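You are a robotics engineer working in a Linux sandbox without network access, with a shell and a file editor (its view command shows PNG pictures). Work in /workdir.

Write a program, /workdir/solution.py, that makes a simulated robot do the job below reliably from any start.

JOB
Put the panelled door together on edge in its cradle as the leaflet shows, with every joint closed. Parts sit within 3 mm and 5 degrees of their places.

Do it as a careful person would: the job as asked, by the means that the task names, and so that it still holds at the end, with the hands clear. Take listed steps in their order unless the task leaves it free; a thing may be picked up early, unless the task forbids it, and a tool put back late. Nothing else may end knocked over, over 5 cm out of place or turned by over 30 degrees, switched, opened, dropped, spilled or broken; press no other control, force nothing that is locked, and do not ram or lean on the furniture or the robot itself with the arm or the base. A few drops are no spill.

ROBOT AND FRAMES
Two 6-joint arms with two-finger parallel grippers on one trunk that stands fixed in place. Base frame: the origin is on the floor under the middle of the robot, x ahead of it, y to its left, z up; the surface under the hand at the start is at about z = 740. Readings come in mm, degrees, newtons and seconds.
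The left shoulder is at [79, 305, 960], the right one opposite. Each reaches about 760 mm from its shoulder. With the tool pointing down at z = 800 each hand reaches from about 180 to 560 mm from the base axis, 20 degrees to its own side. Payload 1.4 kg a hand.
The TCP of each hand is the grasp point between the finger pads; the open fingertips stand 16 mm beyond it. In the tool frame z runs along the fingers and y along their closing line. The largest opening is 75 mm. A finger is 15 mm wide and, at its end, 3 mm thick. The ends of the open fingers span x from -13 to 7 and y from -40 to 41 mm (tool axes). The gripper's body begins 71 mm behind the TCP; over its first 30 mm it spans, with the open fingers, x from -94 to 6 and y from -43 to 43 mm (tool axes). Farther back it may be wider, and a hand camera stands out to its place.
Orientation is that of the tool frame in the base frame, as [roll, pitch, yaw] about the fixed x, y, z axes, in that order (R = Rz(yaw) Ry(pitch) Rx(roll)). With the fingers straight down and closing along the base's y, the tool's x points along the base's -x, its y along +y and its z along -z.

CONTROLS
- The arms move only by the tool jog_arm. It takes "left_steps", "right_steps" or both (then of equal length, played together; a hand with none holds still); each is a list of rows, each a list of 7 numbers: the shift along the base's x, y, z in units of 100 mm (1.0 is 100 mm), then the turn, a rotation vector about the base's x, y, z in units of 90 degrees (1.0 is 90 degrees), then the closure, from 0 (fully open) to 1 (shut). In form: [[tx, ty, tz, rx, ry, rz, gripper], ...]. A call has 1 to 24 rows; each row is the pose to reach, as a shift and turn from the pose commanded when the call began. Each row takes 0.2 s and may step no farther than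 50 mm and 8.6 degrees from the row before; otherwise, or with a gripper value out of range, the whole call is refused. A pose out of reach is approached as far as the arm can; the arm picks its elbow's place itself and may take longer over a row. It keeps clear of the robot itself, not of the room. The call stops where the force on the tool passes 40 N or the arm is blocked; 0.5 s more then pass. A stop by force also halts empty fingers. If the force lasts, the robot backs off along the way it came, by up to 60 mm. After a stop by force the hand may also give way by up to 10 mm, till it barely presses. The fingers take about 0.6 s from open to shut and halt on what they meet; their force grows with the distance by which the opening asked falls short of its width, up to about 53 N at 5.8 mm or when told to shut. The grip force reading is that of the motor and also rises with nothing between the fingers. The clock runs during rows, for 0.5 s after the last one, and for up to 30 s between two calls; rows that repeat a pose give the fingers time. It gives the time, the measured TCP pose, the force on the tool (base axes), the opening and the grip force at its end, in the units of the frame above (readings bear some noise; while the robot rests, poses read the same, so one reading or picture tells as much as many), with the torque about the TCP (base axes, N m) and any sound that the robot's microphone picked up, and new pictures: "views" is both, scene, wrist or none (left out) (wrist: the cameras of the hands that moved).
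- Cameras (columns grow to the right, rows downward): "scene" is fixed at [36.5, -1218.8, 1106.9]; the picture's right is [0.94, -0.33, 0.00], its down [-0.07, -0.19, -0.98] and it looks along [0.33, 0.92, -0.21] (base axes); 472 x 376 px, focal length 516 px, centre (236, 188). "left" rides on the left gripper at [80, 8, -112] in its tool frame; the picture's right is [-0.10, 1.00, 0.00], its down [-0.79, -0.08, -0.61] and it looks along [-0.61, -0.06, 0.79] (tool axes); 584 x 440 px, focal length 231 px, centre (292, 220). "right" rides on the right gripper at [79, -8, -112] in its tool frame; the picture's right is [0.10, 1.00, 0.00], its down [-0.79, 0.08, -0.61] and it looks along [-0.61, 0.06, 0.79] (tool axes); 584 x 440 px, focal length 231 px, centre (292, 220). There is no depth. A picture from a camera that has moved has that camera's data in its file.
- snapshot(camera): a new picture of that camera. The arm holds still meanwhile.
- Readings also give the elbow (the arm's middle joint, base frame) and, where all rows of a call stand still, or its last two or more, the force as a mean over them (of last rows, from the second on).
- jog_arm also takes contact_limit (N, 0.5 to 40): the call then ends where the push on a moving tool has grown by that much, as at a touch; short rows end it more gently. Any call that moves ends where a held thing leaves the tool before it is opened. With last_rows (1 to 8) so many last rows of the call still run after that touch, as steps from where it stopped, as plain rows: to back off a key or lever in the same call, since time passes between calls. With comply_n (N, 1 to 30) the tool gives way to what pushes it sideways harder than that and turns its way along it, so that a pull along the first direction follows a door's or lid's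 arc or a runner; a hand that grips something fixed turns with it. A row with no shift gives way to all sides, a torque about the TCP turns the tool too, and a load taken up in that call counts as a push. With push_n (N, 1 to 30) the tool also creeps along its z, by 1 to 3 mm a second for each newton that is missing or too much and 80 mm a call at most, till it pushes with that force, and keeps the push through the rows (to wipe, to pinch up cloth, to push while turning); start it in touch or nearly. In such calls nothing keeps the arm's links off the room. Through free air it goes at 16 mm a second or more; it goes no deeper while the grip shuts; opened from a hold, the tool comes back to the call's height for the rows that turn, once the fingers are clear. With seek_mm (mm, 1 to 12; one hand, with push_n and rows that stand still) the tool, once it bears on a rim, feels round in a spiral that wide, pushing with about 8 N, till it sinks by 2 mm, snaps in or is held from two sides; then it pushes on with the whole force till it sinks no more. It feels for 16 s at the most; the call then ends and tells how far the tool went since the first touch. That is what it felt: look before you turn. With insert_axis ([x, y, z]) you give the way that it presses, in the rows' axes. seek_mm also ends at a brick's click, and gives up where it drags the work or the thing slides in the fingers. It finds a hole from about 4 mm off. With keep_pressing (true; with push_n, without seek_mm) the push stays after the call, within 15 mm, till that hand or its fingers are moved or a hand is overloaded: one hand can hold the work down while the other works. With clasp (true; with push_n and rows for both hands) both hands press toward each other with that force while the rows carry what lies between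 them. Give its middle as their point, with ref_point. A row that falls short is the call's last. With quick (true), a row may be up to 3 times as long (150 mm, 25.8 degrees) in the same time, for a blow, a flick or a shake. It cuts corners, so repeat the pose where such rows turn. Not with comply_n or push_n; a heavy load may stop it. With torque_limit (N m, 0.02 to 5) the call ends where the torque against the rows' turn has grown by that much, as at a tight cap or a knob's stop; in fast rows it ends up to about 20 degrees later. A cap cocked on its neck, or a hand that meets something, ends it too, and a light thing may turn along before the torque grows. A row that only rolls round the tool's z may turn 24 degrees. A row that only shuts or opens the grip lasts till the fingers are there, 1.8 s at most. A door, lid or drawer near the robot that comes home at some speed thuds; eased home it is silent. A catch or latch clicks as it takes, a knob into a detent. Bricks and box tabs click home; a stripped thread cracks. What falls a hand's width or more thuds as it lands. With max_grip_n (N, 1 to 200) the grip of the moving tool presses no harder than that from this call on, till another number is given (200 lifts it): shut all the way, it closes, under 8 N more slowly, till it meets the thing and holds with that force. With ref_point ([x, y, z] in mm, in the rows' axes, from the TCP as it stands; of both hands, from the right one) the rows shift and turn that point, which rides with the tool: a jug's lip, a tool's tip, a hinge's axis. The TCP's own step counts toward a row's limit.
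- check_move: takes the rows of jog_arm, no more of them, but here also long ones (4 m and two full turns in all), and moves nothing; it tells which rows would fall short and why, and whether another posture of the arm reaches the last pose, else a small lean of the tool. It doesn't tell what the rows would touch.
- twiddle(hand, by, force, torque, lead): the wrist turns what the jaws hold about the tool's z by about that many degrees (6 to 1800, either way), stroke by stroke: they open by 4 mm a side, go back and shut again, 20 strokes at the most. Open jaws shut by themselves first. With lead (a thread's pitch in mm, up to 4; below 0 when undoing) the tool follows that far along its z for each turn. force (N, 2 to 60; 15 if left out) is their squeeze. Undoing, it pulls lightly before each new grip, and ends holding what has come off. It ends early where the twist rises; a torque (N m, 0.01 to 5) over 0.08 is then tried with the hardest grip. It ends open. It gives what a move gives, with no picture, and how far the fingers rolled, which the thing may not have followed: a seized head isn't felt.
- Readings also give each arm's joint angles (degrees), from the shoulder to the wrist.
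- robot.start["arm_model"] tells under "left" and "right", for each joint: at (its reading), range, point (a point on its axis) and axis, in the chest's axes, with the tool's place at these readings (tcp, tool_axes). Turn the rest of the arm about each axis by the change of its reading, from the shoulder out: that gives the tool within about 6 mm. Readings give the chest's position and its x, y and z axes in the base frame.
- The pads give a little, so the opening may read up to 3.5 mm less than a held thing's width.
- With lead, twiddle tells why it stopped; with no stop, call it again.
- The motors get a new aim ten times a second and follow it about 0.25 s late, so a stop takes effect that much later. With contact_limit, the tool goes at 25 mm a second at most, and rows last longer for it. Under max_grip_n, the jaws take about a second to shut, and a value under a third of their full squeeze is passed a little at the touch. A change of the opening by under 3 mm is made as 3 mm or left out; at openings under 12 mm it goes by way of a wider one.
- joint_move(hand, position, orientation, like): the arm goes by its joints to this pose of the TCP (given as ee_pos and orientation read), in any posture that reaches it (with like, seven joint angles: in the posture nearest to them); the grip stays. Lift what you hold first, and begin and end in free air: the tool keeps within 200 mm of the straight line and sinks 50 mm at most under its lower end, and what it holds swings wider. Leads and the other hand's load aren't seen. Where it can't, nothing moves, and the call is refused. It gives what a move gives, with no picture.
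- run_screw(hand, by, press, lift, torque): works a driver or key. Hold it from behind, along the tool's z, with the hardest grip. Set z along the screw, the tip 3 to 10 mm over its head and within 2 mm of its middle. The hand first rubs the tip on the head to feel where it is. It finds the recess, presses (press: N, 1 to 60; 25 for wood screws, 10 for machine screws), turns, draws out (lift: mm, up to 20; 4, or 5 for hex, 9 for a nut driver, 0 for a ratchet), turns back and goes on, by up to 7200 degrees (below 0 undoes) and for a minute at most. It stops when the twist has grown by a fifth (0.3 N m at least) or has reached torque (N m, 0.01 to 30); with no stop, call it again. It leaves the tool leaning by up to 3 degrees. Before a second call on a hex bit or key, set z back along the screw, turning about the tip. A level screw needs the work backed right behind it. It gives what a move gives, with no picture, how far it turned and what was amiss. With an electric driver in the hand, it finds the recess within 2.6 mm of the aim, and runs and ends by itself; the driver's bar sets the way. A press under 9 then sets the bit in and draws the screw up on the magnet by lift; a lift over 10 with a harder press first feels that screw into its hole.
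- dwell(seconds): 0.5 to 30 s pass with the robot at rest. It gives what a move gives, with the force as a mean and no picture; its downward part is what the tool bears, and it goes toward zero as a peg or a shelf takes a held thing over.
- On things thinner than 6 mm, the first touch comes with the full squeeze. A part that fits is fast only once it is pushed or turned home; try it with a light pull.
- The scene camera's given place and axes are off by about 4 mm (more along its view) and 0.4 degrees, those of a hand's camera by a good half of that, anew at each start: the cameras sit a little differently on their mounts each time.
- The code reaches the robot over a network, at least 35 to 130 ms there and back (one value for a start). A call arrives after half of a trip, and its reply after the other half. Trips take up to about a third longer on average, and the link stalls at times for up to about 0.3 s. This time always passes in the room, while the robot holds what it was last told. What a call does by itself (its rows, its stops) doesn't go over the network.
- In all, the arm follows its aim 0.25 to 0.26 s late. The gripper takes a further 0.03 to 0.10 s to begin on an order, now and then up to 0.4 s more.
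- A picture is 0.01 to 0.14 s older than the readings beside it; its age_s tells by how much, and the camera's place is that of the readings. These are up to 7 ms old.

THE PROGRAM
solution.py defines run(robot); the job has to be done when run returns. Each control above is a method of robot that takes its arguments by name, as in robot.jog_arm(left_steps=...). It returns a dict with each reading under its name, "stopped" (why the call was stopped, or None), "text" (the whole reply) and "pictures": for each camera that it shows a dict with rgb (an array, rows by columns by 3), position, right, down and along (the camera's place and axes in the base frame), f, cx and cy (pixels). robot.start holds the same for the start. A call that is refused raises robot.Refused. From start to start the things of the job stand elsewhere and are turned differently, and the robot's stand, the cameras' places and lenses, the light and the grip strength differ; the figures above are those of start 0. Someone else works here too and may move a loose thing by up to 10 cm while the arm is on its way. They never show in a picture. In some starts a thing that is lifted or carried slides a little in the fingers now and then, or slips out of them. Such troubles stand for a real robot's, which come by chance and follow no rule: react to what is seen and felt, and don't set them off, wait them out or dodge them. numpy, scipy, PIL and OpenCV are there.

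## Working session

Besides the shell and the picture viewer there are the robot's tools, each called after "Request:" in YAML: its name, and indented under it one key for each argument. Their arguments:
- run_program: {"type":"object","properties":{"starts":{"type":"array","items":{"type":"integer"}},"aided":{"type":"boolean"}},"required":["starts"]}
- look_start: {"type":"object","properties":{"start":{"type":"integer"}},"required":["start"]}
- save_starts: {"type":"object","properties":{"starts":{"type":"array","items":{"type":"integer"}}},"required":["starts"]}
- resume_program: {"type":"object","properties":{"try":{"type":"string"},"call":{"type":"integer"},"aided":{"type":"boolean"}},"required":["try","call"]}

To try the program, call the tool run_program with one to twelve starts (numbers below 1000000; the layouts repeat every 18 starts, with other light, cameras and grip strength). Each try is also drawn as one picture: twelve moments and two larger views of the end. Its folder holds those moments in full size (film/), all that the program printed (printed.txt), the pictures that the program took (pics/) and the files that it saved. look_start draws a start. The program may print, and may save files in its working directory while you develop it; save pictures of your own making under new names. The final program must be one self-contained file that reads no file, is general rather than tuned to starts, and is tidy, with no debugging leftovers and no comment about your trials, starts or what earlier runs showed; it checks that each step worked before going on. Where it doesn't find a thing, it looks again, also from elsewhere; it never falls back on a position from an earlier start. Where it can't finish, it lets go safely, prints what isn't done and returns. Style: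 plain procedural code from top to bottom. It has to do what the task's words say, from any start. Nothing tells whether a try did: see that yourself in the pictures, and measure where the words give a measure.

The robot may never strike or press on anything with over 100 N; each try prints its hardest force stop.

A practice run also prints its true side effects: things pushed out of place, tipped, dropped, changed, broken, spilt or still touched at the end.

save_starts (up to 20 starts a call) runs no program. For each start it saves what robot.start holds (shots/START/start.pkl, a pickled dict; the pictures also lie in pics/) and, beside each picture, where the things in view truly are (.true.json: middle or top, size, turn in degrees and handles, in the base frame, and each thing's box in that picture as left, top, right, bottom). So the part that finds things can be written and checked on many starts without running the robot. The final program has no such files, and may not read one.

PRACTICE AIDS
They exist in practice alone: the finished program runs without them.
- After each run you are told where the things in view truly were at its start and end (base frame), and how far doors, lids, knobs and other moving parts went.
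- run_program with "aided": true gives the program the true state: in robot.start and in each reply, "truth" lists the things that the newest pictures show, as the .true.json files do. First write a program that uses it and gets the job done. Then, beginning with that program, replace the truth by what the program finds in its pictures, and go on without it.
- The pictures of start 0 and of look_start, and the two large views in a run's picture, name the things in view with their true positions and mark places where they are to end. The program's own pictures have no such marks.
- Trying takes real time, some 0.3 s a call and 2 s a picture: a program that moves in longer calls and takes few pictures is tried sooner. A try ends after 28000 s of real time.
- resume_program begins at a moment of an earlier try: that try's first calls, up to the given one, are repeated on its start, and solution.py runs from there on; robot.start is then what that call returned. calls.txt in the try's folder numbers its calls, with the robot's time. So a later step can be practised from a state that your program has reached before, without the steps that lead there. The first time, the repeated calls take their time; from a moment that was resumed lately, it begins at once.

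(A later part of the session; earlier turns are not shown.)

```bash
cd /workdir; ls -la . src dev; wc -l src/*.py dev/*.py
```

```text
.:
total 44
drwxr-xr-x  8 agent agent 4096 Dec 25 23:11 .
drwxr-xr-x 22 root  root  4096 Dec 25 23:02 ..
drwxr-xr-x  2 agent agent 4096 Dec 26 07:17 dev
drwxr-xr-x  2 agent agent 4096 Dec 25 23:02 pics
drwxr-xr-x  9 agent agent 4096 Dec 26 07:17 runs
drwxr-xr-x 20 agent agent 4096 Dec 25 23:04 shots
-rw-r--r--  1 agent agent 6153 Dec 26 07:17 solution.py
drwxr-xr-x  2 agent agent 4096 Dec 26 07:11 src
drwxr-xr-x  3 agent agent 4096 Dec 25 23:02 start0

dev:
total 19464
drwxr-xr-x 2 agent agent    4096 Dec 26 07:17 .
drwxr-xr-x 8 agent agent    4096 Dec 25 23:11 ..
-rw-r--r-- 1 agent agent    1303 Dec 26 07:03 cal1.py
-rw-r--r-- 1 agent agent    3979 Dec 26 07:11 cal2.py
-rw-r--r-- 1 agent agent    1901 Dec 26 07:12 cal3.py
-rw-r--r-- 1 agent agent    2641 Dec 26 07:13 cal4.py
-rw-r--r-- 1 agent agent    2887 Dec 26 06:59 ex2.py
-rw-r--r-- 1 agent agent    1478 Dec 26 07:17 ex3.py
-rw-r--r-- 1 agent agent    2061 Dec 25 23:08 kin0.py
-rw-r--r-- 1 agent agent    1489 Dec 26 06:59 mock0.py
-rw-r--r-- 1 agent agent    1952 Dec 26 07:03 models0.py
-rw-r--r-- 1 agent agent     952 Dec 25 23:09 ortho.py
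-rw-r--r-- 1 agent agent    1212 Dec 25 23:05 ov.py
-rw-r--r-- 1 agent agent 3079471 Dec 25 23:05 ov0.png
-rw-r--r-- 1 agent agent 3065268 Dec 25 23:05 ov1.png
-rw-r--r-- 1 agent agent 3025891 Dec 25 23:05 ov2.png
-rw-r--r-- 1 agent agent 3001775 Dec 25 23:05 ov3.png
-rw-r--r-- 1 agent agent 2945446 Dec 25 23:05 ov4.png
-rw-r--r-- 1 agent agent 2905861 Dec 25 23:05 ov5.png
-rw-r--r-- 1 agent agent    1121 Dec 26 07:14 reach.py
-rw-r--r-- 1 agent agent 1820172 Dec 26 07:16 s.png
-rw-r--r-- 1 agent agent     993 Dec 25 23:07 sheet.py
-rw-r--r-- 1 agent agent     898 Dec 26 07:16 stand.py
-rw-r--r-- 1 agent agent     660 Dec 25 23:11 t1.py
-rw-r--r-- 1 agent agent     505 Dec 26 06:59 watch.py

src:
total 28
drwxr-xr-x 2 agent agent 4096 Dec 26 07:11 .
drwxr-xr-x 8 agent agent 4096 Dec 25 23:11 ..
-rw-r--r-- 1 agent agent 4170 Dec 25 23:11 a_kin.py
-rw-r--r-- 1 agent agent 9844 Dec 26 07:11 b_see.py
  112 src/a_kin.py
  189 src/b_see.py
   27 dev/cal1.py
   65 dev/cal2.py
   25 dev/cal3.py
   51 dev/cal4.py
   62 dev/ex2.py
   27 dev/ex3.py
   46 dev/kin0.py
   31 dev/mock0.py
   33 dev/models0.py
   21 dev/ortho.py
   23 dev/ov.py
   25 dev/reach.py
   19 dev/sheet.py
   16 dev/stand.py
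   11 dev/t1.py
   13 dev/watch.py
  796 total
```

```bash
cd /workdir; cat src/a_kin.py src/b_see.py
```

```text
import numpy as np
import cv2
from scipy.spatial.transform import Rotation as Rot

HANDS = ("left", "right")
SIDE = {"left": 1.0, "right": -1.0}
Q_LOW = np.array([-148.0, -88.0, 2.0, -88.0, 2.0, -118.0])
Q_HIGH = np.array([173.0, 118.0, 175.0, 88.0, 178.0, 118.0])
EX, EY, EZ = np.eye(3)


# ---------------------------------------------------------------- poses and arm kinematics

def pose(R=None, p=(0.0, 0.0, 0.0)):
    T = np.eye(4)
    if R is not None:
        T[:3, :3] = R
    T[:3, 3] = p
    return T


def rot(vector_deg):
    return cv2.Rodrigues(np.radians(np.asarray(vector_deg, float)))[0]


def turn_of(R):
    return Rot.from_matrix(R[:3, :3]).as_rotvec(degrees=True)


def inv(T):
    return pose(T[:3, :3].T, -T[:3, :3].T @ T[:3, 3])


def apply(T, points):
    return np.asarray(points, float) @ T[:3, :3].T + T[:3, 3]


def shifted(T, d):
    return pose(T[:3, :3], T[:3, 3] + d)


def between(A, B, s):
    return pose(rot(s * turn_of(B[:3, :3] @ A[:3, :3].T)) @ A[:3, :3], (1 - s) * A[:3, 3] + s * B[:3, 3])


def chain(hand, q):
    """Points and axes of the six joints, and the tool's pose."""
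    s = SIDE[hand]
    phi, q2, psi, theta = np.radians([-s * q[0], q[1], q[1] + q[2] - 90, q[1] + q[2] + q[3] - 90])
    swing, roll = np.radians([s * (q[4] - 90), -s * q[5]])
    out = np.array([np.cos(phi), np.sin(phi), 0.0])
    n = np.array([-out[1], out[0], 0.0])
    base = np.array([60.0, 300.0 * s, 960.0])
    shoulder = base + 20 * out
    elbow = shoulder + 264 * (np.sin(q2) * out + np.cos(q2) * EZ)
    fore = elbow + (245 * np.cos(psi) + 60 * np.sin(psi)) * out + (60 * np.cos(psi) - 245 * np.sin(psi)) * EZ
    u = np.cos(theta) * out - np.sin(theta) * EZ
    v = np.sin(theta) * out + np.cos(theta) * EZ
    wrist = fore + 74 * u
    z = np.cos(swing) * u + np.sin(swing) * n
    y0 = np.cos(swing) * n - np.sin(swing) * u
    x = -np.cos(roll) * v + np.sin(roll) * y0
    y = np.cos(roll) * y0 + np.sin(roll) * v
    T = pose(np.array([x, y, z]).T, wrist + 166.3 * z + 44 * x)
    return np.array([base, shoulder, elbow, fore, wrist, wrist]), np.array([-s * EZ, n, n, n, s * v, -s * z]), T


def fk(hand, q):
    return chain(hand, q)[2]


def ik(hand, T):
    """Joint angles for tool poses (one or many); NaN where the arm is too short."""
    s = SIDE[hand]
    x, z = T[..., :3, 0], T[..., :3, 2]
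    w = T[..., :3, 3] - 166.3 * z - 44 * x - (60.0, 300.0 * s, 960.0)
    phi = np.arctan2(w[..., 1], w[..., 0])
    c, sn = np.cos(phi), np.sin(phi)
    zr, zn = c * z[..., 0] + sn * z[..., 1], c * z[..., 1] - sn * z[..., 0]
    xr, xn = c * x[..., 0] + sn * x[..., 1], c * x[..., 1] - sn * x[..., 0]
    swing = np.arcsin(np.clip(zn, -1, 1))
    theta = (np.arctan2(-z[..., 2], zr) + np.pi / 2) % (2 * np.pi) - np.pi / 2
    r = np.hypot(w[..., 0], w[..., 1]) - 20 - 74 * np.cos(theta)
    h = w[..., 2] + 74 * np.sin(theta)
    d, fore = np.hypot(r, h), np.hypot(245, 60)
    with np.errstate(invalid="ignore"):
        q2 = np.arctan2(r, h) - np.arccos((d * d + 264 ** 2 - fore ** 2) / (2 * 264 * d))
    psi = np.arctan2(264 * np.cos(q2) - h, r - 264 * np.sin(q2)) + np.arctan2(60, 245)
    xu = xr * np.cos(theta) - x[..., 2] * np.sin(theta)
    xv = xr * np.sin(theta) + x[..., 2] * np.cos(theta)
    roll = np.arctan2(np.cos(swing) * xn - np.sin(swing) * xu, -xv)
    return np.degrees(np.stack([-s * phi, q2, psi - q2 + np.pi / 2, theta - psi, np.pi / 2 + s * swing, -s * roll], -1))


def jacobian(hand, q, point):
    """Shift (mm) of a point that rides on the tool, and turn (degrees), per degree of each joint."""
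    points, axes, _ = chain(hand, q)
    return np.vstack([np.radians(np.cross(axes, point - points)).T, axes.T])


def joints(reading, hand):
    return np.array(reading[hand + "_joint angles"], float)[[0, 1, 3, 4, 5, 6]]


def read_pose(reading, hand):
    R = Rot.from_euler("xyz", reading[hand + "_orientation"], degrees=True).as_matrix()
    return pose(R, reading[hand + "_ee_pos"])


def tool(p, yaw=0.0, tilt=0.0, roll=0.0):
    """Tool pose: fingers down, tilted forward, headed by yaw and rolled about the fingers."""
    return pose(rot(yaw * EZ) @ rot((180 - tilt) * EY) @ rot(roll * EZ), p)


# ---------------------------------------------------------------- edges of box models in a picture

GAMMA = 2.2


def solid(boxes, rims=(), stuff="ash"):
    """A part made of boxes (x0, x1, y0, y1, z0, z1), with points along its edges and along further rims."""
    boxes = np.array(boxes, float)
    low, high = boxes[:, 0::2], boxes[:, 1::2]
    lines = []
    for lo, hi in zip(low, high):
        for k in range(3):
            i, j = (k + 1) % 3, (k + 2) % 3
            for a in (lo[i], hi[i]):
                for b in (lo[j], hi[j]):
                    start, end = lo.copy(), hi.copy()
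                    start[i] = end[i] = a
                    start[j] = end[j] = b
                    lines.append((start, end, True))
    lines += [(np.array(a, float), np.array(b, float), False) for a, b in rims]
    points, tangents, room, ids = [], [], [], []
    for n, (start, end, boxed) in enumerate(lines):
        length = np.linalg.norm(end - start)
        t = (end - start) / length
        s = np.arange(0.5, length, 1.0)
        P = start + s[:, None] * t
        if boxed:
            u, v = np.roll(t, 1) * 0.02, np.roll(t, 2) * 0.02
            Q = P[:, None, None] + np.array([u + v, u - v, v - u, -u - v])[:, None]
            keep = np.all((Q > low) & (Q < high), -1).any(-1).sum(-1) % 2 == 1
            P, s = P[keep], s[keep]
        points.append(P)
        tangents.append(np.tile(t, (len(P), 1)))
        room.append(np.minimum(s, length - s))
        ids.append(np.c_[np.full(len(P), n), s / length])
    return {"low": low, "high": high, "points": np.vstack(points), "tangents": np.vstack(tangents),
            "room": np.concatenate(room), "stuff": stuff, "ids": np.vstack(ids), "lines": lines}


def gripper_mask(hand, opening, shape):
    """Where a hand's camera sees its own gripper."""
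    s = np.clip(opening / 75.0, 0, 1)
    outlines = [([(291, 187), (292, 210), (290, 335), (245, 335), (221, 299), (228, 279), (279, 213)],
                 [(230, 192), (236, 210), (235, 335), (187, 350), (123, 305), (135, 287), (215, 215)]),
                ([(292, 187), (304, 212), (350, 270), (366, 316), (345, 360), (303, 300), (291, 200)],
                 [(357, 182), (377, 206), (452, 259), (488, 307), (440, 364), (367, 300), (353, 195)]),
                ([(188, 305), (360, 298), (360, 340), (180, 340)], [(300, 300), (480, 290), (440, 340), (300, 340)]),
                ([(187, 335), (428, 326), (438, 386), (383, 441), (224, 441), (186, 398), (173, 378)],) * 2]
    mask = np.zeros(shape[:2], np.uint8)
    for shut, wide in outlines:
        cv2.fillPoly(mask, [np.round((1 - s) * np.array(shut) + s * np.array(wide)).astype(np.int32)], 1)
    mask = cv2.dilate(mask, cv2.getStructuringElement(cv2.MORPH_ELLIPSE, (19, 19)))
    return (mask if hand == "left" else mask[:, ::-1]) > 0


def camera_pose(picture):
    u, _, vt = np.linalg.svd(np.array([picture["right"], picture["down"], picture["along"]]).T)
    return pose(u @ vt, picture["position"])


def project(view, X):
    return view["f"] * X[..., :2] / np.maximum(X[..., 2:], 1.0) + view["centre"]


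def cast(scene, rays):
    """Depth, index of the thing and face normal where rays from the camera first meet the scene."""
    depth, thing, normal = np.full(len(rays), np.inf), np.full(len(rays), -1), np.zeros((len(rays), 3))
    for k, (model, T) in enumerate(scene):
        origin = -T[:3, :3].T @ T[:3, 3]
        d = 1.0 / (rays @ T[:3, :3] + 1e-12)[:, None]
        a, b = (model["low"] - origin) * d, (model["high"] - origin) * d
        near = np.minimum(a, b)
        enter = near.max(-1)
        enter[(enter > np.maximum(a, b).min(-1)) | (enter < 0)] = np.inf
        box = enter.argmin(1)
        first = enter[np.arange(len(rays)), box]
        hit = np.flatnonzero(first < depth)
        depth[hit], thing[hit] = first[hit], k
        normal[hit] = T[:3, :3].T[near[hit, box[hit]].argmax(-1)]
    return depth, thing, normal


def visible_edges(view, scene, wanted, spacing=5.0):
    """Points on the edges that should show. The scene lists (model, pose in the camera's frame)."""
    height, width = view["mask"].shape
    found = []
    for k in wanted:
        model, T = scene[k]
        X, t = apply(T, model["points"]), model["tangents"] @ T[:3, :3].T
        uv = project(view, X)
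        step = project(view, X + t) - uv
        speed = np.linalg.norm(step, axis=1) + 1e-9
        i = np.flatnonzero((X[:, 2] > 15) & np.all((uv > 4) & (uv < (width - 5, height - 5)), 1)
                           & (model["room"] * speed > 1.5))
        i = i[~view["mask"][uv[i, 1].astype(int), uv[i, 0].astype(int)]]
        i = i[np.diff(np.floor(np.cumsum(speed[i]) / spacing), prepend=-1) > 0]
        found.append((np.full(len(i), k), i, X[i], uv[i], step[i] / speed[i, None]))
    thing, index, X, uv, along = (np.concatenate(a) for a in zip(*found))
    across = np.c_[-along[:, 1], along[:, 0]]
    pixels = np.vstack([uv, uv - 1.2 * across, uv + 1.2 * across])
    depth, hit, normal = cast(scene, np.c_[(pixels - view["centre"]) / view["f"], np.ones(len(pixels))])
    depth, hit, normal = depth.reshape(3, -1), hit.reshape(3, -1), normal.reshape(3, -1, 3)
    stuff = np.array([m["stuff"] for m, _ in scene] + [""])[hit]
    alike = (stuff[1] == stuff[2]) & (np.abs((normal[1] * normal[2]).sum(1)) > 0.9)
    rim = np.abs(depth[1] - X[:, 2]) + np.abs(depth[2] - X[:, 2]) < 0.1 * X[:, 2]
    keep = (depth[0] > X[:, 2] - 0.7) & ((hit[1] == thing) | (hit[2] == thing)) & (~alike | rim)
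    keep &= (stuff[1] != "robot") & (stuff[2] != "robot")
    outward = (hit[2] < 0).astype(float) - (hit[1] < 0)
    edges = {"thing": thing, "index": index, "X": X, "uv": uv, "across": across, "outward": outward}
    return {key: value[keep] for key, value in edges.items()}


def edge_profiles(view, edges, reach):
    """How much of an edge the picture shows at each half pixel across the expected edges."""
    s = np.arange(-reach - 0.5, reach + 0.51, 0.5)
    across = edges["across"]
    along = np.c_[across[:, 1], -across[:, 0]]
    grid = (edges["uv"][:, None] + s[:, None] * across[:, None]).astype(np.float32)
    strips = [cv2.remap(view["light"], grid + np.float32(a * along[:, None]), None, cv2.INTER_CUBIC,
                        borderMode=cv2.BORDER_REPLICATE) for a in (-1.6, 0.0, 1.6)]
    light = sum(strips) / 3
    colour = 255 * np.maximum(light, 0) ** (1 / GAMMA)
    gradient = np.linalg.norm(light[:, 2:] - light[:, :-2], axis=-1)
    contrast = np.linalg.norm(colour[:, 4:] - colour[:, :-4], axis=-1) / (1.2 + colour[:, 2:-2].mean(-1) / 55)
    redness = (colour[..., 0] - colour[..., 1]) / (colour.sum(-1) + 40)
    redness = np.pad(redness, ((0, 0), (3, 3)), "edge")
    drop = (redness[:, :-8] - redness[:, 8:]) * edges["outward"][:, None]
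    trust = np.where(edges["outward"][:, None] != 0, np.clip(0.6 + 14 * drop, 0.05, 1.2), 0.8)
    hidden = cv2.remap(view["mask"].astype(np.uint8), grid[:, 1:-1].copy(), None, cv2.INTER_NEAREST,
                       borderMode=cv2.BORDER_CONSTANT, borderValue=1) > 0
    left, middle, right = gradient[:, :-2], gradient[:, 1:-1], gradient[:, 2:]
    peak = (middle > left) & (middle >= right) & (contrast > 3) & ~hidden[:, 1:-1]
    peak &= middle > 0.3 * cv2.dilate(gradient, np.ones((1, 9), np.uint8))[:, 1:-1]
    place = s[2:-2] + 0.25 * (left - right) / np.minimum(left - 2 * middle + right, -1e-9) * peak
    strength = peak * trust[:, 1:-1] * contrast ** 2 / (contrast ** 2 + 100)
    return place, strength


def nearest_edges(place, strength, blur):
    """For each expected offset, the offset of the likeliest edge and how well it fits."""
    rows = np.arange(len(place))[:, None]
    top = np.argsort(-strength, 1)[:, :8]
    at, weight = place[rows, top], strength[rows, top]
    s = (np.arange(place.shape[1]) - (place.shape[1] - 1) / 2) * 0.5
    fit = weight[:, None] / (1 + ((at[:, None] - s[:, None]) / blur) ** 2) ** 2
    best = fit.argmax(-1)
    return at[rows, best], fit.max(-1)


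def edge_jacobian(view, edges):
    """Pixels across each edge per mm of shift and per degree of turn about the camera, in its axes."""
    X, n = edges["X"], edges["across"]
    g = np.c_[n, -(n * X[:, :2]).sum(1) / X[:, 2]] * (view["f"] / X[:, 2:])
    return np.c_[g, np.radians(np.cross(X, g))]


def align(view, edges, J, tries, reach):
    """Best unit-variance parameters e for edges that move by J @ e, searched from several guesses."""
    place, strength = edge_profiles(view, edges, reach)
    rows = np.arange(len(J))
    E = np.random.default_rng(0).normal(size=(tries, J.shape[1])) * 1.1
    E[0] = 0
    for blur in [b for b in (6.0, 3.0) if b < reach / 2] + [1.6, 0.9]:
        at, fit = nearest_edges(place, strength, blur)
        for _ in range(4):
            moved = E @ J.T
            cell = np.round(2 * moved + (place.shape[1] - 1) / 2).astype(int)
            inside = (cell >= 0) & (cell < place.shape[1])
            cell = np.clip(cell, 0, place.shape[1] - 1)
            target, quality = at[rows, cell], fit[rows, cell] * inside
            weight = quality / (0.7 * blur) ** 2
            score = quality.sum(1) - 0.5 * (E ** 2).sum(1)
            used = E
            H = (J.T * weight[:, None]) @ J + np.eye(J.shape[1])
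            E = np.linalg.solve(H, ((weight * target) @ J)[..., None])[..., 0]
        order = np.argsort(-score)
        best = order[0]
        result = E[best], target[best], quality[best]
        E = E[order[:max(1, len(E) // 2)]]
    return result


def make_view(picture, hand=None, opening=75.0):
    rgb = np.asarray(picture["rgb"], np.float32)
    mask = gripper_mask(hand, opening, rgb.shape) if hand else np.zeros(rgb.shape[:2], bool)
    return {"rgb": rgb, "light": (rgb / 255) ** GAMMA, "mask": mask, "f": picture["f"],
            "centre": np.array([picture["cx"], picture["cy"]]) - 0.5}
```

```bash
cd /workdir; cat dev/models0.py dev/watch.py dev/mock0.py dev/sheet.py
```

```text
D0=dict(bx=40,by=168,bz=8,ux=24,uy0=105,uy1=154,uz=26,px=10.5,py=140.5,
 mx=4.4,gx=3.2,m0=112,m1=132,mm=9,body=67,tx=4,ty=10,mty=9,rg=3.2,fx=5.5,ex=2.5,fy=36,fz=61,hx=48,hy=65,hz=25)
def rect(z,x,y0,y1): return [((-x,y0,z),(-x,y1,z)),((x,y0,z),(x,y1,z))]
def models(d):
    g=type('g',(),d)
    M={}
    b=[(-g.bx,g.bx,-g.by,g.by,0,g.bz)]
    for s in (1,-1):
        f=lambda a,b:sorted((s*a,s*b))
        b+=[(-g.ux,g.ux,*f(g.py,g.uy1),g.bz,g.uz),(g.px,g.ux,*f(g.uy0,g.py),g.bz,g.uz),(-g.ux,-g.px,*f(g.uy0,g.py),g.bz,g.uz)]
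    M['cradle']=solid(b,stuff='beech')
    r=rect(18,g.mx,-g.mm,g.mm)
    for s in (1,-1): r+=rect(18,g.mx,s*g.m0,s*g.m1)+rect(18,g.gx,s*g.mm,s*g.m0)+[((-g.mx,s*g.m1,18),(g.mx,s*g.m1,18))]
    M['stile']=solid([(-10,10,-140,140,-18,18)],r)
    for n,w,t in(('rail',18,g.ty),('muntin',16,g.mty)):
        M[n]=solid([(-10,10,-w,w,-g.body,g.body),(-g.tx,g.tx,-t,t,g.body,87),(-g.tx,g.tx,-t,t,-87,-g.body)])
    M['panel']=solid([(-g.ex,g.ex,-50,50,-75,75),(-g.fx,g.fx,-g.fy,g.fy,-g.fz,g.fz)],stuff='walnut')
    M['holder']=solid([(-g.hx,g.hx,-g.hy,g.hy,0,g.hz)],stuff='beech')
    return M
def truth_pose(t):
    R=rot(t['yaw']*EZ);A=rot(-90*EZ)
    if 'stile' in t['name']: return 'stile',pose(R@rot(t['tilt']*EX)@A,t['centre'])
    if 'rail' in t['name'] or 'muntin' in t['name']: return t['name'][4:],pose(R@rot(90*EX)@A,t['centre'])
    if t['name']=='walnut panel': return 'panel',pose(R@A,t['centre'])
    if t['name']=='panel holder': return 'holder',pose(R@A,(*t['centre'][:2],740))
    return None,None
def twist(e): return pose(rot(e[3:]),e[:3])
def overlay(view,ed,q=None,s=2,target=None):
    im=cv2.resize(view['rgb'].astype('u1'),None,fx=s,fy=s,interpolation=cv2.INTER_CUBIC)
    for i,uv in enumerate(ed['uv']):
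        c=(0,255,255) if q is None or q[i]>.3 else (255,0,0)
        cv2.circle(im,tuple(np.round(((uv+.5)*s-.5)*16).astype(int)),14,c,-1,cv2.LINE_AA,4)
    return np.ascontiguousarray(im[::-1,::-1])
import os as _os, threading as _th, time as _time, sys as _sys, signal as _sig
class _Timeout(BaseException): pass
def _watchdog(limit):
    def f():
        t0=_time.monotonic()
        e=_th.Event()
        while _time.monotonic()-t0<limit+40: e.wait(2)
        print('WATCHDOG kill',flush=True); _os._exit(3)
    _th.Thread(target=f,daemon=True).start()
    def g(*a): raise _Timeout()
    try:
        _sig.signal(_sig.SIGALRM,g); _sig.alarm(int(limit))
    except Exception as e: print('no alarm',e)
import sys,pickle,importlib.util,os
sys.path.insert(0,'/workdir/src')
from a_kin import *
class Robot:
    class Refused(Exception): pass
    def __init__(s,n):
        s.start=pickle.load(open(f'/workdir/shots/{n}/start.pkl','rb'))
        s.T={h:read_pose(s.start,h) for h in HANDS};s.n=0;s.pics=0
    def reply(s):
        r=dict(s.start);r['pictures']={}
        for h in HANDS:
            q=ik(h,s.T[h]);r[h+'_joint angles']=[q[0],q[1],0,*q[2:]];r[h+'_ee_pos']=list(s.T[h][:3,3]);r[h+'_orientation']=list(Rot.from_matrix(s.T[h][:3,:3]).as_euler('xyz',degrees=True))
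        return r
    def jog_arm(s,left_steps=None,right_steps=None,views='none',**k):
        s.n+=1;s.pics+=views!='none'
        for h,rows in (('left',left_steps),('right',right_steps)):
            if rows is None: continue
            assert 1<=len(rows)<=24
            A=s.T[h];P=A
            for r in rows:
                r=np.array(r);B=pose(rot(r[3:6]*90)@A[:3,:3],A[:3,3]+r[:3]*100)
                assert np.linalg.norm(B[:3,3]-P[:3,3])<=50 and np.linalg.norm(turn_of(B@inv(P)))<=8.6
                P=B
            s.T[h]=P
        return s.reply()
    def dwell(s,seconds): return s.reply()
    def snapshot(s,camera): return s.reply()
    def check_move(s,**k): return s.reply()
os.chdir('/tmp')
sp=importlib.util.spec_from_file_location('sol','/workdir/solution.py');m=importlib.util.module_from_spec(sp);sp.loader.exec_module(m)
r=Robot(int(sys.argv[1]));m.run(r);print('calls',r.n,'pics',r.pics)
import sys,pickle,numpy as np,cv2
from PIL import Image
def sheet(ims,cols,path,scale=1):
    h=max(i.shape[0] for i in ims); w=max(i.shape[1] for i in ims)
    rows=(len(ims)+cols-1)//cols
    S=np.zeros((rows*h,cols*w,3),np.uint8)
    for k,i in enumerate(ims):
        S[(k//cols)*h:(k//cols)*h+i.shape[0],(k%cols)*w:(k%cols)*w+i.shape[1]]=i
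    if scale!=1: S=cv2.resize(S,None,fx=scale,fy=scale,interpolation=cv2.INTER_AREA if scale<1 else cv2.INTER_CUBIC)
    Image.fromarray(S).save(path)
if __name__=='__main__':
    L=pickle.load(open(sys.argv[1]+'/log.pkl','rb'))
    idx=[int(a) for a in sys.argv[2].split(',')]
    ims=[]
    for i in idx:
        for c,p in L[i][1]['pictures'].items():
            im=p['rgb'] if c=='scene' else p['rgb'][::-1,::-1]
            im=np.ascontiguousarray(im); cv2.putText(im,str(i),(5,20),0,.7,(255,255,0),2); ims.append(im)
    sheet(ims,int(sys.argv[3]) if len(sys.argv)>3 else 3,'/workdir/dev/s.png',float(sys.argv[4]) if len(sys.argv)>4 else 1)
```

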